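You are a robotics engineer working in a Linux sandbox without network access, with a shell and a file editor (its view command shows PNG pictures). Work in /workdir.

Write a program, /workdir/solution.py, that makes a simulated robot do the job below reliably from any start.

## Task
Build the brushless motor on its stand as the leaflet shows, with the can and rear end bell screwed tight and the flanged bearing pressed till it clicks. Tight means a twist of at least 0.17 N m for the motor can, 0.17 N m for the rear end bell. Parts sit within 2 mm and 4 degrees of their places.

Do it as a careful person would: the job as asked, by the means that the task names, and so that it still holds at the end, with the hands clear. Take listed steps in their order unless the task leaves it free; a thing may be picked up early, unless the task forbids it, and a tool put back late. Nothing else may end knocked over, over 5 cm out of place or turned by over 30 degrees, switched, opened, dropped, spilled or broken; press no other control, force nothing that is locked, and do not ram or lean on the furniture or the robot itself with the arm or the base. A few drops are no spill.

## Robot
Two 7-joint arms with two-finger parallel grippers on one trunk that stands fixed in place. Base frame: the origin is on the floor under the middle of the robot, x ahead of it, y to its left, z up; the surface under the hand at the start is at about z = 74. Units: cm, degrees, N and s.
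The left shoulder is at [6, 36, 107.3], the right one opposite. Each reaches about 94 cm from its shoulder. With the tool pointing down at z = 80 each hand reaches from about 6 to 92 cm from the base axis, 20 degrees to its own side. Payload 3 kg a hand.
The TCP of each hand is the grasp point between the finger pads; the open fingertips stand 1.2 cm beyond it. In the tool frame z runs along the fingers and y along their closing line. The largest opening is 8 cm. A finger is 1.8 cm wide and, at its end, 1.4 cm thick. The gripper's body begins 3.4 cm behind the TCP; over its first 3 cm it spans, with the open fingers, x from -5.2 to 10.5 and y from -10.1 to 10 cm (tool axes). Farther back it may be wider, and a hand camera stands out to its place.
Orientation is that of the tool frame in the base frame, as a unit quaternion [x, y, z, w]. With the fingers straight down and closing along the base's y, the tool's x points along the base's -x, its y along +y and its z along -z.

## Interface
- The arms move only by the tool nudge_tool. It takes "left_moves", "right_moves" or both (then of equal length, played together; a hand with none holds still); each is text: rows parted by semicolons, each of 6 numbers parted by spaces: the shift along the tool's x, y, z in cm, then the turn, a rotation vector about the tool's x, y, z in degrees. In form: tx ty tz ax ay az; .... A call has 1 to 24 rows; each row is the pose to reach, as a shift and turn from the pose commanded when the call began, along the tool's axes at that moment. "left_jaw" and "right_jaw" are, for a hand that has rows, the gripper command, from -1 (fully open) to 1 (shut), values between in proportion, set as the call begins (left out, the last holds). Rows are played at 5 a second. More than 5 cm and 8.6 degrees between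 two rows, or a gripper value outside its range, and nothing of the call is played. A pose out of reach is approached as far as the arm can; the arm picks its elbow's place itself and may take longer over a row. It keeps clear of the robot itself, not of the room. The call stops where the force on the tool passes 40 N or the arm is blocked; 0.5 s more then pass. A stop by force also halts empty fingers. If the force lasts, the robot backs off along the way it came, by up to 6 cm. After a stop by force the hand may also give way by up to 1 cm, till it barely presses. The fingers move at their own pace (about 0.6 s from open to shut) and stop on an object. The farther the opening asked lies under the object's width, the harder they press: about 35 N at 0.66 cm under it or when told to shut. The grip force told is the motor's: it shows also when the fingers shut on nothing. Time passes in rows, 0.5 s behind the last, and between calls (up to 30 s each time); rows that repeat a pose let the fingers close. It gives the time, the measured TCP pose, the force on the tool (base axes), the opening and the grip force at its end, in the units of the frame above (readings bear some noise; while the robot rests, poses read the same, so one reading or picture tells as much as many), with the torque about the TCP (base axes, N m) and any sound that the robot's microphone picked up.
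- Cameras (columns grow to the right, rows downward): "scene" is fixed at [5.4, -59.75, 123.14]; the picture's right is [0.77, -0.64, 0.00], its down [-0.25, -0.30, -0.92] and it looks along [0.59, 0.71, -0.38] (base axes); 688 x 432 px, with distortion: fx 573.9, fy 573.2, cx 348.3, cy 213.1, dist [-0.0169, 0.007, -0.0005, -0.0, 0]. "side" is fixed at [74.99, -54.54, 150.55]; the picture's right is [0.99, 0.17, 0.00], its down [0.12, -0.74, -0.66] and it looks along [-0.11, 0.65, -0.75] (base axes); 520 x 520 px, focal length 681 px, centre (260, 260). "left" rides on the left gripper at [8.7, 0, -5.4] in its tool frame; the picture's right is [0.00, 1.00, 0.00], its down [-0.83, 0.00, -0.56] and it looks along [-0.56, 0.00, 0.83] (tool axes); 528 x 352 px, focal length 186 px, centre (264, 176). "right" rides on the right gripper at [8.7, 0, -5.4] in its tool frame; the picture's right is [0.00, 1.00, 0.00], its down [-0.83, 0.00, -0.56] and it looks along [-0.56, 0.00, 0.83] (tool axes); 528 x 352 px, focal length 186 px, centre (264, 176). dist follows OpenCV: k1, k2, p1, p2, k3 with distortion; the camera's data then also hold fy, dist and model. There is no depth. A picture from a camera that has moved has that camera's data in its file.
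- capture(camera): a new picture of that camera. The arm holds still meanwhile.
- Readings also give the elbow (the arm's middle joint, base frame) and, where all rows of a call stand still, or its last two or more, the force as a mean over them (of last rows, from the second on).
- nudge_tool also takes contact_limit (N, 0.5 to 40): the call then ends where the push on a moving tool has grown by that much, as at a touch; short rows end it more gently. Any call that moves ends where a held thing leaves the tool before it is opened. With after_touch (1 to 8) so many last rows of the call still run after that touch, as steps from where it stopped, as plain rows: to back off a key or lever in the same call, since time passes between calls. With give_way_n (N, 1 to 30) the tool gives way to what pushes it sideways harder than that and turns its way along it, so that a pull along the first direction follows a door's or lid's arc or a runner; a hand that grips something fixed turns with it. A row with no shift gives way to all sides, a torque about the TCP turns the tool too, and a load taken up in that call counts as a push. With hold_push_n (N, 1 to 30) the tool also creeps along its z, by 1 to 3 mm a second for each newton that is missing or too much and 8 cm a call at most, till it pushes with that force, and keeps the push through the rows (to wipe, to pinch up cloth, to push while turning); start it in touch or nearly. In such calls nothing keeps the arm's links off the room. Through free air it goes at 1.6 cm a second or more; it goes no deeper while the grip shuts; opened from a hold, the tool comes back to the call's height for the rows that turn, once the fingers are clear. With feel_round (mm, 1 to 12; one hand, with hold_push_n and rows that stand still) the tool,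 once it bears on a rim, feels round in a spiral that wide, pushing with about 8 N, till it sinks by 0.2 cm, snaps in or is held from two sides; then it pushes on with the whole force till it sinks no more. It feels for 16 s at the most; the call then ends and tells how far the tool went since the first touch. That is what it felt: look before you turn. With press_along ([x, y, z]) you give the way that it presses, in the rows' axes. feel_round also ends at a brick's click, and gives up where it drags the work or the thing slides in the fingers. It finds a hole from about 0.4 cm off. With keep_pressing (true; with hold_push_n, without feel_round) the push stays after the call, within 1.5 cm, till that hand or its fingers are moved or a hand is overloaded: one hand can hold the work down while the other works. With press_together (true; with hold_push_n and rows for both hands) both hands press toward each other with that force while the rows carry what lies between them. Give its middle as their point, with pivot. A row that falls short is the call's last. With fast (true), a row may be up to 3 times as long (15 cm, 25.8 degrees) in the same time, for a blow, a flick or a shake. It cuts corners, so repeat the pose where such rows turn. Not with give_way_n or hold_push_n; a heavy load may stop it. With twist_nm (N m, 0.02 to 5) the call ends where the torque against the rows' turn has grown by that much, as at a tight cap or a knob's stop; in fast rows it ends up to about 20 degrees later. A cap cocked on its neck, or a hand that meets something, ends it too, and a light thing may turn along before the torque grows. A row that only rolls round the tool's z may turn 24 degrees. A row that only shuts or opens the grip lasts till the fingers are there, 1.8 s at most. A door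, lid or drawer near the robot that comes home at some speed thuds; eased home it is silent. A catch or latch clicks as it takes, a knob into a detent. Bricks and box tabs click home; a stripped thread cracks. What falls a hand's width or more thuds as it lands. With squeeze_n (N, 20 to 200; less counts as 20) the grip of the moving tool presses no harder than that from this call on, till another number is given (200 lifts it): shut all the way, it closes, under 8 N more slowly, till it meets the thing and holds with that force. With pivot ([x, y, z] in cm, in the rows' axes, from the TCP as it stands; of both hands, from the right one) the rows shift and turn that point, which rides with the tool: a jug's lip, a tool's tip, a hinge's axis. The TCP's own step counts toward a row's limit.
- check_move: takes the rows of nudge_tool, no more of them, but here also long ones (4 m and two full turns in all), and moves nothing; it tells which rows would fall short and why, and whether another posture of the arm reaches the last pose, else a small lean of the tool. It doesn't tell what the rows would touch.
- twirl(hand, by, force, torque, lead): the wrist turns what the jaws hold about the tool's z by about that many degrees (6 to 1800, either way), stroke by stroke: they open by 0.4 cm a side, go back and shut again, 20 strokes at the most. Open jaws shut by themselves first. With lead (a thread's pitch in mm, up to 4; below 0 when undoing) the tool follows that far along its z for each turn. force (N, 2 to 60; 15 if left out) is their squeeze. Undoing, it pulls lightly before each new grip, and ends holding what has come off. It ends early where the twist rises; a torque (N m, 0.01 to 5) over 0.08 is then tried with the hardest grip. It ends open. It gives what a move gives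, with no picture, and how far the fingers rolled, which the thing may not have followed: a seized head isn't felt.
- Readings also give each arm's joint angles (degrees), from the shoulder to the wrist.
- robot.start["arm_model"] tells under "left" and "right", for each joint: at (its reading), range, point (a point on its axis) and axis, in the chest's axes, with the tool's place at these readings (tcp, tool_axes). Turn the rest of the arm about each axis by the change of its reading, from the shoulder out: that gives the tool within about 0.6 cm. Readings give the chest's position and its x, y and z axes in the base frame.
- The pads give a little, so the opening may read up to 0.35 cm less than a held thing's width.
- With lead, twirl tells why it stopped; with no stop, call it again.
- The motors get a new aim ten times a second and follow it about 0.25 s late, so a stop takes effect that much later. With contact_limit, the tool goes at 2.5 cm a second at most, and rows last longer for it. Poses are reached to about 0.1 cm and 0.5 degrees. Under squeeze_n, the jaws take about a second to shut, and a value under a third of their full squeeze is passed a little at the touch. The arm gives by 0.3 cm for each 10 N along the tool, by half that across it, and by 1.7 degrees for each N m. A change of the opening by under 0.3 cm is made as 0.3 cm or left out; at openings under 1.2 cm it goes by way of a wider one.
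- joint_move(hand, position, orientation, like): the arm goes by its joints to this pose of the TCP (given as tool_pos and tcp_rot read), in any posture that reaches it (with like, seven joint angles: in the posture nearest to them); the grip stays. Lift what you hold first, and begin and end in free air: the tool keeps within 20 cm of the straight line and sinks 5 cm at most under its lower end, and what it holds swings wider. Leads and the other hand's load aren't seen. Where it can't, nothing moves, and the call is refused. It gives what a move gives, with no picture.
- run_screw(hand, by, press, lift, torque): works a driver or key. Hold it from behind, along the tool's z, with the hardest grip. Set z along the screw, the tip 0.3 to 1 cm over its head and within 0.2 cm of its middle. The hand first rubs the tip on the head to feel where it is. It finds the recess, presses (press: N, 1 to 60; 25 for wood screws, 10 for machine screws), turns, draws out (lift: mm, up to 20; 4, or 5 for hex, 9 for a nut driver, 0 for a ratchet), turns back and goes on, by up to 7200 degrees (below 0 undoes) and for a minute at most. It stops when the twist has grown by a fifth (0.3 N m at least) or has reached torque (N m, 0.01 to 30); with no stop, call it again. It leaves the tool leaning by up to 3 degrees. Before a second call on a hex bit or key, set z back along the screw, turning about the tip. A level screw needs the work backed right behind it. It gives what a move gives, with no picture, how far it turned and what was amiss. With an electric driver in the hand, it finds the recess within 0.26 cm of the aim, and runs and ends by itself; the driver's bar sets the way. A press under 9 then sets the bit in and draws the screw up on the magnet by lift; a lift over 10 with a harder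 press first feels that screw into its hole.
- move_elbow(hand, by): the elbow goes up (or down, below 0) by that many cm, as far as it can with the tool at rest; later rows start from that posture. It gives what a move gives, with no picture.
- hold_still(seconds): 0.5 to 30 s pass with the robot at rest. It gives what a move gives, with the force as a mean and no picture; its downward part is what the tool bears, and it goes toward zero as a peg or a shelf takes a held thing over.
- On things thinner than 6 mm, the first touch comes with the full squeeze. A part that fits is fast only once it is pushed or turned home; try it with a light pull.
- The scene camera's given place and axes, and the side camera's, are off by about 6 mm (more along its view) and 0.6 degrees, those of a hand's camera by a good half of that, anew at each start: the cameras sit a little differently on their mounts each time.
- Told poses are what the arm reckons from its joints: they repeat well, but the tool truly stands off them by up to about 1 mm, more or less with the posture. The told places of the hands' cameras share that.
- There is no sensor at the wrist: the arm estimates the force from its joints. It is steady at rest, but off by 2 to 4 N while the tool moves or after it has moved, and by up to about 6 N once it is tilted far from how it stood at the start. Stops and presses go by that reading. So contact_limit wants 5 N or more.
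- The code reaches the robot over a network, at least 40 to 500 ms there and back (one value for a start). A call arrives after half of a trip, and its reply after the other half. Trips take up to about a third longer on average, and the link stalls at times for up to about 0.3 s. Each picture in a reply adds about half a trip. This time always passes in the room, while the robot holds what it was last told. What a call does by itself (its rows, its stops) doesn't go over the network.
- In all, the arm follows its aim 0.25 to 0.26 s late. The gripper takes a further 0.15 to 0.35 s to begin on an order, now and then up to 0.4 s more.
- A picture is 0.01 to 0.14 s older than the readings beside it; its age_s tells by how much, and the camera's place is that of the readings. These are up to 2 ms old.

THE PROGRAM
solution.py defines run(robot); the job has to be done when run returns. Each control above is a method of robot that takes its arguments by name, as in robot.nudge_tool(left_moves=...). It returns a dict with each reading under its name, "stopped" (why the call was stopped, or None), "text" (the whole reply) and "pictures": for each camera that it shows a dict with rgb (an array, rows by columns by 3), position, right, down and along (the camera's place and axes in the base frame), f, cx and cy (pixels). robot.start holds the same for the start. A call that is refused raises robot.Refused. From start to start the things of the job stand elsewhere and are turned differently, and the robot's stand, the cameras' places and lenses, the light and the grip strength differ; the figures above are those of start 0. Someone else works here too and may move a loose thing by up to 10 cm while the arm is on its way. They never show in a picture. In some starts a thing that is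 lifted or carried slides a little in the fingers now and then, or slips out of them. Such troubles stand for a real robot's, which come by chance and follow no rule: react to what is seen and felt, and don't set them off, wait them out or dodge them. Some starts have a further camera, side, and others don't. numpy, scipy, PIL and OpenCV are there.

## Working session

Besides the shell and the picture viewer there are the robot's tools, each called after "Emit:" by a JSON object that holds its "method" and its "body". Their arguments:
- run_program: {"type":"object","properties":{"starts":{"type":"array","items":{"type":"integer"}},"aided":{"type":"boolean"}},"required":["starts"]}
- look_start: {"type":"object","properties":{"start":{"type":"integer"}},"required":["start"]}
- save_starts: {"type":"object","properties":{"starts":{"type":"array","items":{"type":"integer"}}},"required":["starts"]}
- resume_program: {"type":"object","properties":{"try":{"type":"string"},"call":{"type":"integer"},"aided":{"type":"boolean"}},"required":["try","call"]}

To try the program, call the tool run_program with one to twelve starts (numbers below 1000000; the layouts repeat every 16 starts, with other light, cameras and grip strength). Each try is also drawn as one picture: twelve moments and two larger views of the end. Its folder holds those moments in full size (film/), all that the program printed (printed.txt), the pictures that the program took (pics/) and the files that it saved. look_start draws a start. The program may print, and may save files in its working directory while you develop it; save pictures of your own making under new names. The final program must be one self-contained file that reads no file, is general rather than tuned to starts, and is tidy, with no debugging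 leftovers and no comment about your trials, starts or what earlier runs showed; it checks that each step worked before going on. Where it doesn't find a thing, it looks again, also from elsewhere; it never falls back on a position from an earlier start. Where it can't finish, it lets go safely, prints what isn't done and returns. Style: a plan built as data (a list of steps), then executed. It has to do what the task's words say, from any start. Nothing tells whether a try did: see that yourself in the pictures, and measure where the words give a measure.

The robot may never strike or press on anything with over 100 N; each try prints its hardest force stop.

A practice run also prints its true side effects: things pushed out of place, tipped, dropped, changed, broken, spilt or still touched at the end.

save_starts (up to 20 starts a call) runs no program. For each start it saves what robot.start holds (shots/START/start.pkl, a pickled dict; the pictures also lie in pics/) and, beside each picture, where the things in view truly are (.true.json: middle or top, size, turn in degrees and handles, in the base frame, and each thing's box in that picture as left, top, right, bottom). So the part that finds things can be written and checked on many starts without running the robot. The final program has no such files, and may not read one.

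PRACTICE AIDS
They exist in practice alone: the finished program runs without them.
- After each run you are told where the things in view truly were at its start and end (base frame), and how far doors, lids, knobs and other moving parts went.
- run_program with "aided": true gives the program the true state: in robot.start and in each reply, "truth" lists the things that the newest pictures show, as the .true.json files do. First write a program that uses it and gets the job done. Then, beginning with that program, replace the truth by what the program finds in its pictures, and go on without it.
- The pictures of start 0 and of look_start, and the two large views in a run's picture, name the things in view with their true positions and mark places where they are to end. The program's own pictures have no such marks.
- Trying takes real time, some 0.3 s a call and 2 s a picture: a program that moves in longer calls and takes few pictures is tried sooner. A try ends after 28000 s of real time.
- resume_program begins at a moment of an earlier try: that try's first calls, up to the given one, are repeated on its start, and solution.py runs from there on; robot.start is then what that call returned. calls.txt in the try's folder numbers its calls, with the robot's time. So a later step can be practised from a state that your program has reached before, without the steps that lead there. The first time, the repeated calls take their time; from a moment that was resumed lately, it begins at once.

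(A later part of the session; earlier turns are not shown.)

```bash
cd /workdir; ls; ls dev dev/src; wc -l dev/src/*; cat dev/env.py; cat dev/src/10_geometry.py dev/src/20_things.py
```

```text
dev
pics
runs
shots
solution.py
start0
v
dev:
all12.sh
all9.sh
crops.py
data.py
e1.py
e10.py
e11.py
e12.py
e13.py
e2.py
e3.py
e4.py
e5.py
e6.py
e7.py
e8.py
e9.py
env.py
hand_overlay.py
lib0.py
mont.py
src
t1.py
t10.py
t11.py
t12.py
t2.py
t3.py
t4.py
t5.py
t6.py
t7.py
t8.py
t9.py
vt.py

dev/src:
10_geometry.py
20_things.py
30_vision.py
35_search.py
38_scene.py
40_arm.py
50_plan.py
  231 dev/src/10_geometry.py
  179 dev/src/20_things.py
  215 dev/src/30_vision.py
  190 dev/src/35_search.py
   94 dev/src/38_scene.py
  164 dev/src/40_arm.py
  196 dev/src/50_plan.py
 1269 total
import glob,pickle
def src(upto=99):
    return ''.join(open(f).read() for f in sorted(glob.glob('/workdir/dev/src/*.py')) if int(f.split('/')[-1][:2])<=upto)
def build(upto=99):
    open('/tmp/sol_%d.py'%upto,'w').write(src(upto))
    import importlib.util,sys
    spec=importlib.util.spec_from_file_location('sol','/tmp/sol_%d.py'%upto); m=importlib.util.module_from_spec(spec); sys.modules['sol']=m; spec.loader.exec_module(m); return m
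NAMES={'motor stand':'stand','front end bell':'front bell','large bearing':'large bearing','rotor':'rotor','stator':'stator','motor can':'can','sensor board':'sensor board','rear end bell':'rear bell','flanged bearing':'flanged bearing','blue parts board':'board'}
def load(s):
    return pickle.load(open(glob.glob('/workdir/runs/01[56]_start%d/data.pkl'%s)[0],'rb'))
"""Build the brushless motor on its stand.

The hand cameras find every part by fitting simple solid models to the
pictures.  The job itself is the list of steps in PLAN, which run() works
through, checking each step before it goes on.  Units: cm, degrees, N.
"""
import functools
import itertools
from dataclasses import dataclass

import cv2
import numpy as np
from scipy.spatial import ConvexHull
from scipy.spatial.transform import Rotation

# ---------------------------------------------------------------- poses

FAR = 1e3
X, Y, UP = np.eye(3)


def unit(vectors):
    return vectors / (np.linalg.norm(vectors, axis=-1, keepdims=True) + 1e-12)


def turn(vector):
    """Rotation matrix of a rotation vector in degrees."""
    return Rotation.from_rotvec(np.array(vector, float), degrees=True).as_matrix()


def turn_of(matrix):
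    return Rotation.from_matrix(matrix).as_rotvec(degrees=True)


def swing(start, end):
    """Rotation vector of the shortest turn from one direction to another."""
    return unit(np.cross(start, end)) * angle_between(start, end)[..., None]


def angle_between(first, second):
    return np.degrees(np.arccos(np.clip((unit(first) * unit(second)).sum(-1), -1, 1)))


def heading(vectors):
    return np.degrees(np.arctan2(vectors[..., 1], vectors[..., 0]))


def wrapped(angle, period=360):
    return (angle + period / 2) % period - period / 2


def frame(position=(0, 0, 0), rotation=np.eye(3)):
    """A pose, or a stack of poses."""
    pose = np.tile(np.eye(4), (*np.broadcast_shapes(np.shape(position)[:-1], rotation.shape[:-2]), 1, 1))
    pose[..., :3, :3], pose[..., :3, 3] = rotation, position
    return pose


def spun(yaws):
    """Rotations about the upright."""
    return turn(np.multiply.outer(yaws, UP))


def inverse(pose):
    return frame(-pose[:3, :3].T @ pose[:3, 3], pose[:3, :3].T)


def shifted(pose, shift):
    return frame(pose[..., :3, 3] + shift, pose[..., :3, :3])


def uprighted(pose):
    """The pose turned about its origin by the least that brings its z straight up."""
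    return frame(pose[:3, 3], turn(swing(pose[:3, 2], UP)) @ pose[:3, :3])


def placed(poses, points):
    """Points of a frame (or of each of a stack of frames) in the frame above it."""
    return points @ np.swapaxes(poses[..., :3, :3], -1, -2) + poses[..., None, :3, 3]


def twisted(pose, twist):
    """A pose shifted (cm) and turned (degrees) along its own axes."""
    return pose @ frame(twist[:3], turn(twist[3:]))


def twist_between(start, end):
    step = inverse(start) @ end
    return np.concatenate([step[:3, 3], turn_of(step[:3, :3])])


def grid(*axes):
    return np.array(list(itertools.product(*axes)), float)


# ---------------------------------------------------------------- shapes

@dataclass
class Solid:
    """An upright prism.  A section is (radius, half length, half width):
    what a circle and a rectangle have in common.  The inner one is hollow."""
    material: str
    low: float
    high: float
    outer: tuple
    inner: tuple = (0, 0, 0)
    middle: tuple = (0, 0)


def disc(radius):
    return (radius, FAR, FAR)


def ring(material, low, high, radius, bore=0):
    return Solid(material, low, high, disc(radius), disc(bore))


def box(material, xs, ys, zs):
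    return Solid(material, *zs, (FAR, np.ptp(xs) / 2, np.ptp(ys) / 2), middle=(np.mean(xs), np.mean(ys)))


def outline(section, spacing):
    """Points round a section, its corners among them."""
    radius, length, width = section
    corner = np.arctan2(width, length)
    count = max(24, 4 * int(2 * min(radius, max(length, width)) / spacing))
    angles = np.linspace(0, 2 * np.pi, count, endpoint=False) + 0.01
    angles = np.sort(np.r_[angles, corner, np.pi - corner, np.pi + corner, 2 * np.pi - corner])
    rays = np.c_[np.cos(angles), np.sin(angles)]
    return rays * np.minimum(radius, (np.array([length, width]) / np.abs(rays)).min(1))[:, None]


def section_gap(sections, flat):
    """Signed distance of points [N, S, 2] from S sections."""
    over = np.abs(flat) - sections[:, 1:]
    to_box = np.linalg.norm(np.maximum(over, 0), axis=-1) + np.minimum(over.max(-1), 0)
    return np.maximum(np.linalg.norm(flat, axis=-1) - sections[:, 0], to_box)


def section_span(sections, origins, rays):
    """Where N rays enter and leave S sections; they miss where they enter last."""
    square = (rays[:, :2] ** 2).sum(1)[:, None]
    along = rays[:, :2] @ origins.T
    root = np.sqrt(np.maximum(along ** 2 - square * ((origins ** 2).sum(1) - sections[:, 0] ** 2), 0))
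    enter, leave = (-along - root) / square, (-along + root) / square
    for axis in (0, 1):
        middle = -origins[:, axis] / rays[:, axis, None]
        half = sections[:, 1 + axis] / np.abs(rays[:, axis, None])
        enter, leave = np.maximum(enter, middle - half), np.minimum(leave, middle + half)
    return enter, leave


class Shape:
    """A rigid thing made of solids, sampled for drawing, fitting and clearance."""

    def __init__(self, *solids, spacing=0.3):
        self.solids, self.spacing = solids, spacing
        self.low, self.high, self.outer, self.inner, self.middle = (
            np.array([getattr(solid, key) for solid in solids], float)
            for key in ("low", "high", "outer", "inner", "middle"))
        self.materials = np.array([MATERIALS.index(solid.material) for solid in solids])
        self.rims = [(outline(section, spacing) + solid.middle, solid)
                     for solid in solids for section in (solid.outer, solid.inner) if min(section) > 0]
        self.skin, self.normals, self.paint = self._sample_skin()
        self.bottom, self.top = self.low.min(), self.high.max()
        self.radius = max(np.linalg.norm(rim, axis=1).max() for rim, _ in self.rims)
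        self.extent = np.hypot(self.radius, max(-self.bottom, self.top))
        self.brinks = np.concatenate([np.c_[rim, np.full(len(rim), height)]
                                      for rim, solid in self.rims for height in (solid.low, solid.high)])
        self.hull = np.concatenate([points[np.unique((points / 0.6).round(), axis=0, return_index=True)[1]]
                                    for points in (self.brinks, self.skin)])

    def _sample_skin(self):
        """Evenly spread surface points that face outward, with normals and materials."""
        points, normals, paint = [], [], []
        for solid, material in zip(self.solids, self.materials):
            rim = outline(solid.outer, self.spacing)
            edge = np.roll(rim, -1, 0) - np.roll(rim, 1, 0)
            outward = unit(np.c_[edge[:, 1], -edge[:, 0], np.zeros(len(rim))])
            layers = max(1, round((solid.high - solid.low) / self.spacing))
            heights = solid.low + (solid.high - solid.low) * (np.arange(layers) + 0.5) / layers
            faces = [(rim, height, outward) for height in heights]
            cap = grid(*(np.linspace(-half, half, 2 + int(2 * half / self.spacing)) for half in 0.97 * rim.max(0)))
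            inside = section_gap(np.array([solid.outer, solid.inner]), cap[:, None])
            cap = cap[(inside[:, 0] < 0) & (inside[:, 1] > 0)]
            faces += [(cap, solid.low, -UP), (cap, solid.high, UP)]
            for flat, height, normal in faces:
                points.append(np.c_[flat + solid.middle, np.full(len(flat), height)])
                normals.append(np.broadcast_to(normal, points[-1].shape))
                paint.append(np.full(len(flat), material))
        points, normals, paint = (np.concatenate(rows) for rows in (points, normals, paint))
        bare = self.gap(points + 0.04 * normals, hollow=True) > 0
        return points[bare], normals[bare], paint[bare]

    def gap(self, points, hollow=False):
        """Signed distance of points from the shape."""
        flat = points[:, None, :2] - self.middle
        side = section_gap(self.outer, flat)
        if hollow:
            side = np.maximum(side, np.where(self.inner[:, 0] > 0, -section_gap(self.inner, flat), -FAR))
        end = np.maximum(self.low - points[:, 2:], points[:, 2:] - self.high)
        return (np.hypot(np.maximum(side, 0), np.maximum(end, 0)) + np.minimum(np.maximum(side, end), 0)).min(1)

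    def cast(self, origin, rays):
        """Depth and material of what rays from one point hit first (FAR for a miss)."""
        rays = np.where(np.abs(rays) < 1e-9, 1e-9, rays)
        ends = (np.array([self.low, self.high])[:, None] - origin[2]) / rays[:, 2:]
        enter, leave = section_span(self.outer, origin[:2] - self.middle, rays)
        enter, leave = np.maximum(enter, ends.min(0)), np.minimum(leave, ends.max(0))
        bore_in, bore_out = section_span(self.inner, origin[:2] - self.middle, rays)
        depth = np.where((bore_in < enter) & (enter < bore_out), bore_out, enter)
        depth = np.where((depth < leave) & (depth > 0), depth, FAR)
        return depth.min(1), self.materials[depth.argmin(1)]

    def edges(self, eye):
        """Points and directions of the rims, and of the sides as they stand out from the eye."""
        points, directions = [], []
        for rim, solid in self.rims:
            before, after = unit(rim - np.roll(rim, 1, 0)), unit(np.roll(rim, -1, 0) - rim)
            smooth = (before * after).sum(1) > 0.9
            for height in (solid.low, solid.high):
                points.append(np.c_[rim, np.full(len(rim), height)][smooth])
                directions.append(np.c_[before + after, np.zeros(len(rim))][smooth])
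            sight, ahead = rim - eye[:2], solid.middle - eye[:2]
            bearing = np.arctan2(sight @ (-ahead[1], ahead[0]), sight @ ahead)
            heights = np.arange(solid.low + self.spacing / 2, solid.high - self.spacing / 4, self.spacing)
            for corner in rim[[bearing.argmin(), bearing.argmax()]]:
                points.append(np.c_[np.tile(corner, (len(heights), 1)), heights])
                directions.append(np.tile(UP, (len(heights), 1)))
        return np.concatenate(points), np.concatenate(directions)


# ---------------------------------------------------------------- the things

# Material: hue and its latitude (degrees), range of saturation and range of brightness after
# white balance, and for the plain ones a tone (how light they are beside each other).
COLOURS = {
    "other": (0, 180, 1, 2, 0, 300, 0.5),
    "table": (120, 22, 0.05, 0.14, 45, 160, 0),
    "board": (180, 20, 0.045, 0.11, 85, 220, 1),
    "paper": (0, 180, -1, 0.04, 100, 300, 1),
    "steel": (0, 180, -1, 0.05, 65, 300, 0.5),
    "dark": (0, 180, -1, 0.16, 0, 90, -1),
    "black": (0, 180, -1, 0.12, 0, 45, -2),
    "red": (-34, 11, 0.25, 1, 15, 220, None),
    "gold": (16, 12, 0.12, 1, 30, 260, None),
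    "blue": (187, 14, 0.22, 1, 20, 220, None),
    "copper": (-13, 11, 0.15, 1, 25, 220, None),
    "orange": (-9, 14, 0.06, 1, 45, 220, None),
    "green": (107, 16, 0.16, 1, 15, 130, None),
    "teal": (140, 22, 0.035, 1, 45, 220, None),
}
MATERIALS = list(COLOURS)

SHAPES = {
    "stand": Shape(
        Solid("dark", -1.9, -0.68, (5.64, 4.52, 3.81)),
        Solid("dark", -0.68, 1.3, (FAR, 2.82, 2.47), disc(0.65)),
        Solid("dark", 1.3, 1.85, (FAR, 2.82, 2.47), (FAR, 2.57, 2.17)),
        ring("black", -0.68, 1.29, 0.65, 0.63)),
    "front bell": Shape(
        Solid("red", -0.8, 0.07, (2.48, FAR, 2.08), disc(0.5)),
        ring("steel", 0.12, 0.72, 2.09, 2.03),
        ring("red", 0.07, 0.37, 2.03, 0.5),
        ring("red", 0.37, 0.8, 2.03, 1.15), spacing=0.2),
    "large bearing": Shape(
        ring("steel", -0.35, 0.35, 1.1, 0.93),
        ring("orange", -0.35, 0.35, 0.93, 0.56),
        ring("steel", -0.35, 0.35, 0.56, 0.39),
        ring("black", -0.34, 0.34, 0.39, 0.38), spacing=0.12),
    "rotor": Shape(
        ring("steel", -5, 4.97, 0.38),
        ring("dark", -1.25, 2.46, 1.12),
        ring("gold", 2.46, 3.81, 0.78), spacing=0.2),
    "stator": Shape(
        ring("dark", -1.8, 1.8, 1.98, 1.27),
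        ring("copper", 1.8, 2.2, 1.93, 1.3), ring("copper", 2.2, 2.33, 1.78, 1.38),
        ring("copper", -2.2, -1.8, 1.93, 1.3), ring("copper", -2.33, -2.2, 1.78, 1.38), spacing=0.25),
    "can": Shape(
        ring("blue", -3.15, 2.55, 2.5),
        ring("steel", 2.6, 3.05, 2.08, 2.03),
        ring("blue", 2.55, 3.15, 2.03, 1.3)),
    "sensor board": Shape(
        ring("green", -0.2, -0.09, 1.995, 0.8),
        ring("black", -0.09, 0.2, 1.14, 0.8), spacing=0.2),
    "rear bell": Shape(
        ring("gold", -0.87, 0.61, 2.48, 0.45),
        ring("gold", 0.61, 0.87, 2.48, 0.85), spacing=0.25),
    "flanged bearing": Shape(
        ring("steel", -0.35, 0.35, 0.8, 0.7), ring("steel", 0.2, 0.35, 0.95, 0.8),
        ring("teal", -0.35, 0.35, 0.7, 0.48),
        ring("steel", -0.35, 0.35, 0.48, 0.385),
        ring("black", -0.34, 0.34, 0.385, 0.375), spacing=0.1),
    "board": Shape(Solid("board", -0.02, 0, (24.9, 14, 21)), Solid("dark", -3, -0.02, (24.9, 14, 21)), spacing=1.0),
    "table": Shape(box("table", (-60, 60), (-70, 70), (-3, 0)), spacing=10),
    "leaflet": Shape(box("paper", (-0.1, 20), (-22, 22), (-0.3, 31)), spacing=3),
}

# The materials that give each thing away, in the order in which they are sought.
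MARKS = {
    "can": ["blue"], "front bell": ["red"], "rear bell": ["gold"], "stator": ["copper"],
    "stand": ["dark"], "rotor": ["dark"], "sensor board": ["green"],
    "large bearing": ["orange", "steel"], "flanged bearing": ["teal", "steel"],
}
VIVID = ("can", "front bell", "rear bell", "stator")
KEYED = ("stand", "front bell")
LONG = ("can", "stator", "rotor")
REVERSIBLE = ("stator", "large bearing")

# The board's pegs: how high each holds its part, its own height and its radius.
PEGS = {"large bearing": (0.6, 0.6, 0.75), "flanged bearing": (0.6, 0.6, 0.7),
        "sensor board": (0.9, 0.9, 1.2), "rotor": (0, 2.4, 0.75)}


@dataclass(frozen=True)
class Part:
    """How a part is held and where it goes.  Heights are along its axis, from its middle."""
    width: float        # between the fingers
    squeeze: float
    grip: float         # height of the TCP when it is held end on
    waist: float = 0    # height of the TCP when it is held aslant
    onto: str = ""      # what centres it
    entry: float = 0    # height over its seat at which it first meets something
    seat: float = 0     # height of its middle over the stand's when it has been set on
    run: float = 0      # how much farther it goes when it is screwed or pressed home

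    @property
    def opening(self):
        return min(self.width + 1.8, 7.8)


PARTS = {
    "stand": Part(4.95, 60, 1.2),
    "front bell": Part(4.18, 25, 1.42, onto="stand", entry=0.6, seat=2.1),
    "large bearing": Part(2.2, 20, 1.2, onto="front bell", entry=0.4, seat=2.85),
    "rotor": Part(2.26, 30, 2.2, 1.2, onto="large bearing", entry=3.3, seat=4.9),
    "stator": Part(4.0, 30, 1.8, 0.5, onto="rotor", entry=4.5, seat=5.3),
    "can": Part(5.0, 35, 2.05, 1.2, onto="stator", entry=5.2, seat=5.65, run=0.3),
    "sensor board": Part(4.0, 20, 0.9, onto="can", entry=1.4, seat=8.72),
    "rear bell": Part(5.0, 30, 0.7, onto="can", entry=0.8, seat=9.1, run=0.3),
    "flanged bearing": Part(1.9, 20, 1.2, onto="rear bell", entry=0.4, seat=9.85, run=0.1),
}

TABLE_LEVEL, BOARD_LEVEL = 74.0, 74.8
WORK_AREA = ((25, 100), (-45, 55))
LEAFLET_LEAN = 30
FINGERTIP = 1.25
BOARD_COLOUR, FINGER_COLOUR = (115, 128, 142), (105, 108, 107)


@functools.cache
def hand_shape(opening):
    """The room that a hand takes up, in its tool frame."""
    fingers = [box("other", (-half, half), (side * opening / 2, side * (opening / 2 + thickness)), zs)
               for side in (-1, 1) for half, thickness, zs in ((0.9, 1.4, (-1, FINGERTIP)), (1.05, 2.7, (-3.4, -1)))]
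    return Shape(*fingers,
                 box("other", (-2.4, 2.4), (-10.4, 10.4), (-6, -3.3)), box("other", (-3.4, 3.4), (-10.6, 10.6), (-10, -6)),
                 box("other", (-5.5, -2.4), (-2.5, 2.5), (-9.5, -4.2)), box("other", (7.5, 11.4), (-1.5, 1.5), (-8.4, -4.2)),
                 box("other", (2.4, 8.5), (-1, 1), (-11, -6.2)),
                 ring("other", -15.5, -10, 8.5), ring("other", -30, -15.5, 7), spacing=3)


def finger_shapes(opening):
    """The pads of a hand, and what else of it stands in its camera's view."""
    pads, rest = [], [box("other", (-2.2, 2.1), (-10.2, 10.2), (-6, -3.5))]
    for side in (-1, 1):
        def across(inner, outer):
            return side * (opening / 2 + inner), side * (opening / 2 + outer)
        pads.append(box("black", (-0.88, 0.88), across(0.25, 0.935), (-0.57, 0.925)))
        rest += [box("black", (-0.89, 0.89), across(-0.05, 0.25), (-0.58, 0.935)),
                 box("steel", (-0.87, 0.87), across(0.935, 1.35), (-0.62, 0.915)),
                 box("steel", (-0.87, 0.87), across(1.0, 2.0), (-1.7, -0.62)),
                 box("other", (-1.05, 1.05), across(1.3, 2.6), (-2.6, -1.4)),
                 box("other", (-1.1, 1.1), across(0.9, 2.9), (-3.5, -2.6))]
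    return Shape(*pads, spacing=0.15), Shape(*rest, spacing=3)


@dataclass(eq=False)
class Body:
    """A thing in the room."""
    name: str
    shape: Shape
    pose: np.ndarray

    @property
    def centre(self):
        return self.pose[:3, 3]

    @property
    def axis(self):
        return self.pose[:3, 2]

    def gap(self, points):
        return self.shape.gap(placed(inverse(self.pose), points))

    @property
    def foot(self):
        return placed(self.pose, self.shape.brinks)[:, 2].min()

    @property
    def crown(self):
        return placed(self.pose, self.shape.brinks)[:, 2].max()



def carry(group, pose):
    """Bring the first body of a group to a pose, and the others along with it."""
    move = pose @ inverse(group[0].pose)
    for body in group:
        body.pose = move @ body.pose
```

```bash
cd /workdir; cat dev/src/30_vision.py dev/src/38_scene.py
```

```text
# ---------------------------------------------------------------- pictures

MOUNT = frame((8.655, 0, -5.29), turn(-34.26 * Y) @ turn(90 * UP))
LEAST_AGREEMENT = 0.3
SURE_AGREEMENT = {"flanged bearing": 0.35, "sensor board": 0.4}
BOARD_DOUBT = (1, 1, 0.05, 0.05, 0.05, 3)
CHROMA = np.array([[1, 0, -1], np.array([-1, 2, -1]) / np.sqrt(3)])


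def ramp(values, start, width):
    return np.clip(0.5 + (values - start) / width, 0, 1)


def contrast(first, second):
    """The colour direction in which one material exceeds another, stronger for the pale ones."""
    def tint(colour):
        hue, latitude, saturation = colour[:3]
        direction = np.array([np.cos(np.radians(hue)), np.sin(np.radians(hue))]) @ CHROMA / np.sqrt(2)
        return direction * (latitude < 180) * (1.7 if saturation < 0.05 else 1)
    if first[-1] is None or second[-1] is None:
        return tint(first) * (first[-1] is None) - tint(second) * (second[-1] is None)
    if abs(first[-1] - second[-1]) > 0.6:
        return np.full(3, 0.25 * np.sign(first[-1] - second[-1]))
    return tint(first) - tint(second)


CONTRAST = np.array([[contrast(first, second) for second in COLOURS.values()] for first in COLOURS.values()])


class Camera:
    """What has been learned about a hand camera: how far off its mount it sits, and its white balance."""
    doubt = (0.25, 0.25, 0.6, 0.3, 0.3, 0.3)

    def __init__(self):
        self.error = np.zeros(6)
        self.gain = np.ones(3, np.float32)


def camera_pose(picture):
    axes = np.stack([picture["right"], picture["down"], picture["along"]], 1)
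    return frame(picture["position"], Rotation.from_matrix(axes).as_matrix())


class View:
    """One picture of a hand camera; its own error is that of the arm's reckoning."""
    doubt = (0.025, 0.025, 0.025, 0.04, 0.04, 0.04)

    def __init__(self, picture, camera, opening):
        self.camera, self.rgb = camera, picture["rgb"]
        self.told = camera_pose(picture)
        self.tool = self.told @ inverse(MOUNT)
        self.focal, self.middle = picture["f"], np.array([picture["cx"], picture["cy"]]) - 0.5
        self.size = np.array(self.rgb.shape[1::-1])
        self.pads, self.fingers = (Body("hand", shape, self.tool) for shape in finger_shapes(opening))
        self.error = np.zeros(6)
        self.update()

    def update(self):
        """Take in what has been learned about the camera's place."""
        truly = twisted(self.told, self.error)
        self.pads.pose = self.fingers.pose = truly @ inverse(MOUNT)
        self.pose = twisted(truly, self.camera.error)
        self.eye = self.pose[:3, 3]

    def project(self, points):
        local = (points - self.eye) @ self.pose[:3, :3]
        depth = local[..., 2]
        return self.middle + self.focal * local[..., :2] / np.maximum(depth, 0.1)[..., None], depth

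    def rays(self, pixels):
        return np.c_[(pixels - self.middle) / self.focal, np.ones(len(pixels))] @ self.pose[:3, :3].T

    def ground(self, pixels, height):
        rays = self.rays(pixels)
        return self.eye + rays * ((height - self.eye[2]) / np.minimum(rays[:, 2], -1e-3))[:, None]

    def within(self, pixels, margin=0):
        return ((pixels >= margin) & (pixels <= self.size - 1 - margin)).all(-1)

    def cast(self, pixels, bodies):
        """Depth, material and number of the body that each pixel would show."""
        rays = self.rays(pixels)
        depth, material, owner = np.full(len(rays), FAR), np.zeros(len(rays), int), np.full(len(rays), -1)
        for number, body in enumerate(bodies):
            miss = np.linalg.norm(np.cross(unit(rays), body.centre - self.eye), axis=1)
            near = np.flatnonzero(miss < body.shape.extent)
            if len(near):
                axes = body.pose[:3, :3]
                hit, paint = body.shape.cast((self.eye - body.centre) @ axes, rays[near] @ axes)
                front = hit < depth[near]
                depth[near[front]], material[near[front]], owner[near[front]] = hit[front], paint[front], number
        return depth, material, owner

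    def colour_at(self, points):
        """The usual colour of those of the points that are in the picture."""
        pixels = self.project(points)[0]
        column, row = np.clip(pixels.round(), 0, self.size - 1)[self.within(pixels)].astype(int).T
        return np.median(self.rgb[row, column], 0)

    def likeness(self):
        """How well each pixel matches each material, from 0 to 1: [material, row, column].
        The place of "other" is taken by the bare work top."""
        colour = cv2.GaussianBlur(self.rgb * self.camera.gain, (0, 0), 0.7) + 6
        light = colour.mean(2)
        chroma = colour @ CHROMA.T.astype(np.float32) / (3 * light[..., None])
        saturation, hue = cv2.cartToPolar(chroma[..., 0], chroma[..., 1], angleInDegrees=True)
        maps = {material: (ramp(-np.abs(wrapped(hue - centre)), -latitude, latitude / 2) if latitude < 180 else 1)
                * ramp(saturation, low, abs(low) / 2) * ramp(-saturation, -high, high / 2)
                * ramp(light, dim, dim / 3 + 1) * ramp(-light, -bright, bright / 3)
                for material, (centre, latitude, low, high, dim, bright, _) in COLOURS.items()}
        maps["other"] = np.maximum(maps["table"], maps["board"])
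        maps["dark"] *= 1 - maps["other"]
        return np.array(list(maps.values()), np.float16)

    def edge_offsets(self, body, others, reach):
        """Look for the body's edges within `reach` pixels of where its pose puts them.

        Gives the edge points, how their pixels move with them, how far off the
        picture has them, how much edge each stands for, and how clear it is there.
        """
        points, directions = body.shape.edges((self.eye - body.centre) @ body.pose[:3, :3])
        points, directions = placed(body.pose, points), unit(directions) @ body.pose[:3, :3].T
        pixels, depth = self.project(points)
        tangent = (self.project(points + 0.01 * directions)[0] - pixels) / 0.01
        normal = unit(tangent)[:, ::-1] * (1, -1)
        keep = np.flatnonzero(self.within(pixels, reach + 3) & (depth > 2))
        scene = [body] + [other for other in (self.pads, self.fingers, *others) if other is not body]
        back, front = (self.cast(pixels[keep] + side * normal[keep], scene) for side in (-0.2, 0.2))
        colour = CONTRAST[back[1], front[1]]
        nearest = np.minimum(back[0], front[0])
        own = np.where(back[0] < front[0], back[2], front[2]) == 0
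        shows = own & (np.abs(nearest - depth[keep]) < 0.45) & colour.any(1)
        if body is not self.pads:
            for side in (-1.5, 1.5):
                hand = self.cast(pixels[keep] + side * normal[keep], [self.pads, self.fingers])[0]
                shows &= hand > depth[keep] + 3
        keep, colour = keep[shows], colour[shows]
        if not len(keep):
            return np.zeros((0, 3)), np.zeros((0, 3)), *np.zeros((3, 0))
        points, pixels, depth, normal = points[keep], pixels[keep], depth[keep], normal[keep]

        steps = np.arange(-round(2 * reach) - 4, round(2 * reach) + 5) / 2
        probes = (pixels[:, None] + steps[:, None] * normal[:, None]).astype(np.float32)
        profile = cv2.remap(self.rgb.astype(np.float32), probes, None, cv2.INTER_LINEAR) * self.camera.gain
        level = profile.mean((1, 2)) + 20
        profile = np.einsum("nsc,nc->ns", profile, colour) / level[:, None]
        drop = sum(weight * (profile[:, 3 - k:len(steps) - 3 - k] - profile[:, 3 + k:len(steps) - 3 + k])
                   for k, weight in ((1, 0.4), (2, 0.4), (3, 0.2)))
        steps = steps[3:-3]
        best = 1 + (drop * np.exp(-0.4 * (steps / reach) ** 2))[:, 1:-1].argmax(1)
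        before, peak, after = (drop[np.arange(len(drop)), best + k] for k in (-1, 0, 1))
        offset = steps[best] + np.clip(0.25 * (before - after) / np.minimum(before - 2 * peak + after, -1e-6), -0.5, 0.5)

        slope = np.c_[self.focal * normal, -((pixels - self.middle) * normal).sum(1)] / depth[:, None]
        length = np.minimum(np.linalg.norm(tangent[keep], axis=1) * body.shape.spacing, 2) / 2
        return points, slope @ self.pose[:3, :3].T, offset, length, np.clip(peak / 0.15, 0, 1) ** 2


def fit(views, free, others=(), axes=np.eye(3), reaches=(4, 3, 2, 1.5, 1.5), calibrate=False):
    """Move bodies till their edges lie on those in the pictures.

    `free` pairs each rigid group of bodies with the doubt of its present pose (cm and degrees
    along `axes`).  To calibrate, the cameras' mounts and the views' places are fitted too.
    """
    groups = [group for group, _ in free]
    bodies = [body for group in groups for body in group]
    scene = bodies + [body for body in others if body not in bodies]
    eyes = list(dict.fromkeys(view.camera for view in views)) + list(views) if calibrate else []
    doubt = np.concatenate([doubt for _, doubt in free] + [eye.doubt for eye in eyes])
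    moved = np.concatenate([np.zeros(6 * len(groups))] + [eye.error for eye in eyes])
    for reach in reaches:
        rows, offsets, weights = [], [], []
        for view in views:
            for body in bodies + [view.pads] * calibrate:
                points, slope, offset, length, clear = view.edge_offsets(body, scene, reach)
                row = np.zeros((len(points), len(groups + eyes), 6))
                for number, group in enumerate(groups):
                    if body in group:
                        row[:, number] = motion_rows(points - group[0].centre, slope, axes)
                for number, eye in enumerate(eyes, len(groups)):
                    if eye is view.camera or (eye is view and body is not view.pads):
                        row[:, number] = -motion_rows(points - view.eye, slope, view.pose[:3, :3])
                rows.append(row.reshape(len(points), len(doubt)))
                offsets.append(offset)
                weights.append(length * clear)
        rows, offsets, weights = (np.concatenate(column) for column in (rows, offsets, weights))
        step = np.zeros(len(doubt))
        for _ in range(4):
            weighted = rows.T * (weights / (1 + ((offsets - rows @ step) / (0.3 * reach)) ** 2))
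            step = np.linalg.solve(weighted @ rows + np.diag(doubt ** -2.0), weighted @ offsets - moved / doubt ** 2)
        moved += step
        for group, twist in zip(groups, step.reshape(-1, 6)):
            first = group[0]
            carry(group, frame(first.centre + axes @ twist[:3], turn(axes @ twist[3:]) @ first.pose[:3, :3]))
        for eye, error in zip(eyes, moved.reshape(-1, 6)[len(groups):]):
            eye.error = error.copy()
        for view in views:
            view.update()


def motion_rows(arms, slope, axes):
    """How far edge points move in the picture for a shift along and a turn about the axes."""
    return np.c_[slope @ axes, np.radians(np.cross(arms, slope)) @ axes]


def agreement(views, body, others=()):
    """The share of the body's edges that the pictures bear out, and how much edge they show."""
    found = total = 0
    for view in views:
        _, _, offset, length, clear = view.edge_offsets(body, others, 2)
        found += (length * np.sqrt(clear) * (np.abs(offset) < 1)).sum()
        total += length.sum()
    return found / (total + 1e-9), total



class Scene:
    """Where everything is, as far as the pictures have shown."""

    def __init__(self):
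        self.table = Body("table", SHAPES["table"], frame((60, 0, TABLE_LEVEL)))
        self.board = self.leaflet = self.table_sides = None
        self.pegs, self.things, self.built = [], {}, ["stand"]
        self.lost = set(MARKS)

    @property
    def motor(self):
        """The stand and what has been built on it."""
        return [self.things[name] for name in self.built]

    def bodies(self, *but):
        fixed = [body for body in (self.table, self.board, self.leaflet) if body]
        return fixed + self.pegs + [body for name, body in self.things.items()
                                    if name not in self.lost and name not in but]

    def map_out(self, views):
        """Calibrate the cameras on the board, and find the table's sides and the leaflet."""
        for camera in dict.fromkeys(view.camera for view in views):
            colours = [view.colour_at(placed(self.board.pose, grid(range(-12, 13), range(-19, 20), [0])))
                       for view in views if view.camera is camera]
            camera.gain = np.float32(BOARD_COLOUR / np.mean(colours, 0))
        fit(views, [([self.board], BOARD_DOUBT)], [self.table], reaches=(10, 8, 6, 4, 3, 2), calibrate=True)
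        evidence = Evidence(views)
        self.table_sides, self.leaflet = evidence.table_sides(), find_leaflet(evidence, self.board)

    def calibrate(self, views):
        free = [([body], [0.3, 0.3, 0.1] + [0.01 if abs(body.axis[2]) > 0.9999 else 4] * 2 + [4])
                for name, body in self.things.items() if name not in self.lost]
        fit(views, [([self.board], BOARD_DOUBT)] + free, self.bodies(), reaches=(3, 2, 1.5), calibrate=True)

    def check(self, views, *but):
        """Count as lost what the views should show plainly and do not."""
        for name, body in self.things.items():
            near = [view for view in views if np.linalg.norm(view.eye - body.centre) < 20 + 4 * body.shape.extent]
            if near and name not in (*but, *self.lost, *self.built[1:]):
                trial = Body(name, body.shape, body.pose)
                fit(near, [([trial], [0.15] * 3 + [1] * 3)], self.bodies(name), reaches=(3, 2))
                share, length = agreement(near, trial, self.bodies(name))
                if share < 0.8 * LEAST_AGREEMENT and length > 40:
                    self.lost |= set(self.built) if name == "stand" else {name}

    def seek(self, views):
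        """Search the views for whatever is lost."""
        evidence = Evidence(views)
        evidence.confine(self.table_sides)
        evidence.explain(*[body for body in self.bodies() if body.shape.extent < 10])
        for name in [name for name in MARKS if name in self.lost and name not in self.built[1:]]:
            if self.leaflet:
                (evidence.screen if name in VIVID else evidence.explain)(self.leaflet)
            body = find(evidence, name, self.bodies())
            if body:
                evidence.explain(*self.enter(body))

    def enter(self, body):
        """Note where a thing was found; gives it, with what it bears or stands on."""
        group = self.motor if body.name == "stand" and "stand" in self.things else [self.things.setdefault(body.name, body)]
        if body.name == "stand" and body.pose[:3, 0] @ group[0].pose[:3, 0] < 0:
            body.pose = body.pose @ frame(rotation=spun(180))
        carry(group, body.pose)
        self.lost -= {member.name for member in group}
        holds, height, radius = PEGS.get(body.name, (None,) * 3)
        if height and body.axis[2] > 0.99 and abs(body.foot - BOARD_LEVEL - holds) < 0.2:
            peg = Shape(ring("other", 0, height, radius))
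            self.pegs.append(Body("peg", peg, frame((*body.centre[:2], BOARD_LEVEL))))
            return group + self.pegs[-1:]
        return group

    def sight(self, views, name):
        """Refine a loose thing's pose from close by; whether it is still where it was."""
        body = self.things[name]
        trial, others = Body(name, body.shape, body.pose), self.bodies(name)
        refine(views, trial, others, doubt=0.2, reaches=(6, 4, 2, 1.5))
        share, length = agreement(views, trial, others)
        there = share > SURE_AGREEMENT.get(name, 0.5) and length > 15
        if there:
            body.pose = trial.pose
        return there

    def sight_motor(self, views, *others):
        """Refine the pose of the stand with all that is on it; whether it is still where it was."""
        motor, others = self.motor, self.bodies(*(other.name for other in others)) + list(others)
        before = motor[0].pose
        fit(views, [(motor, [0.3, 0.3, 0.06, 0.05, 0.05, 3])], others, reaches=(6, 4, 2, 1.5))
        shares, lengths = np.transpose([agreement(views, body, others) for body in motor])
        there = shares @ lengths > 0.4 * lengths.sum()
        if not there:
            carry(motor, before)
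        return there
```

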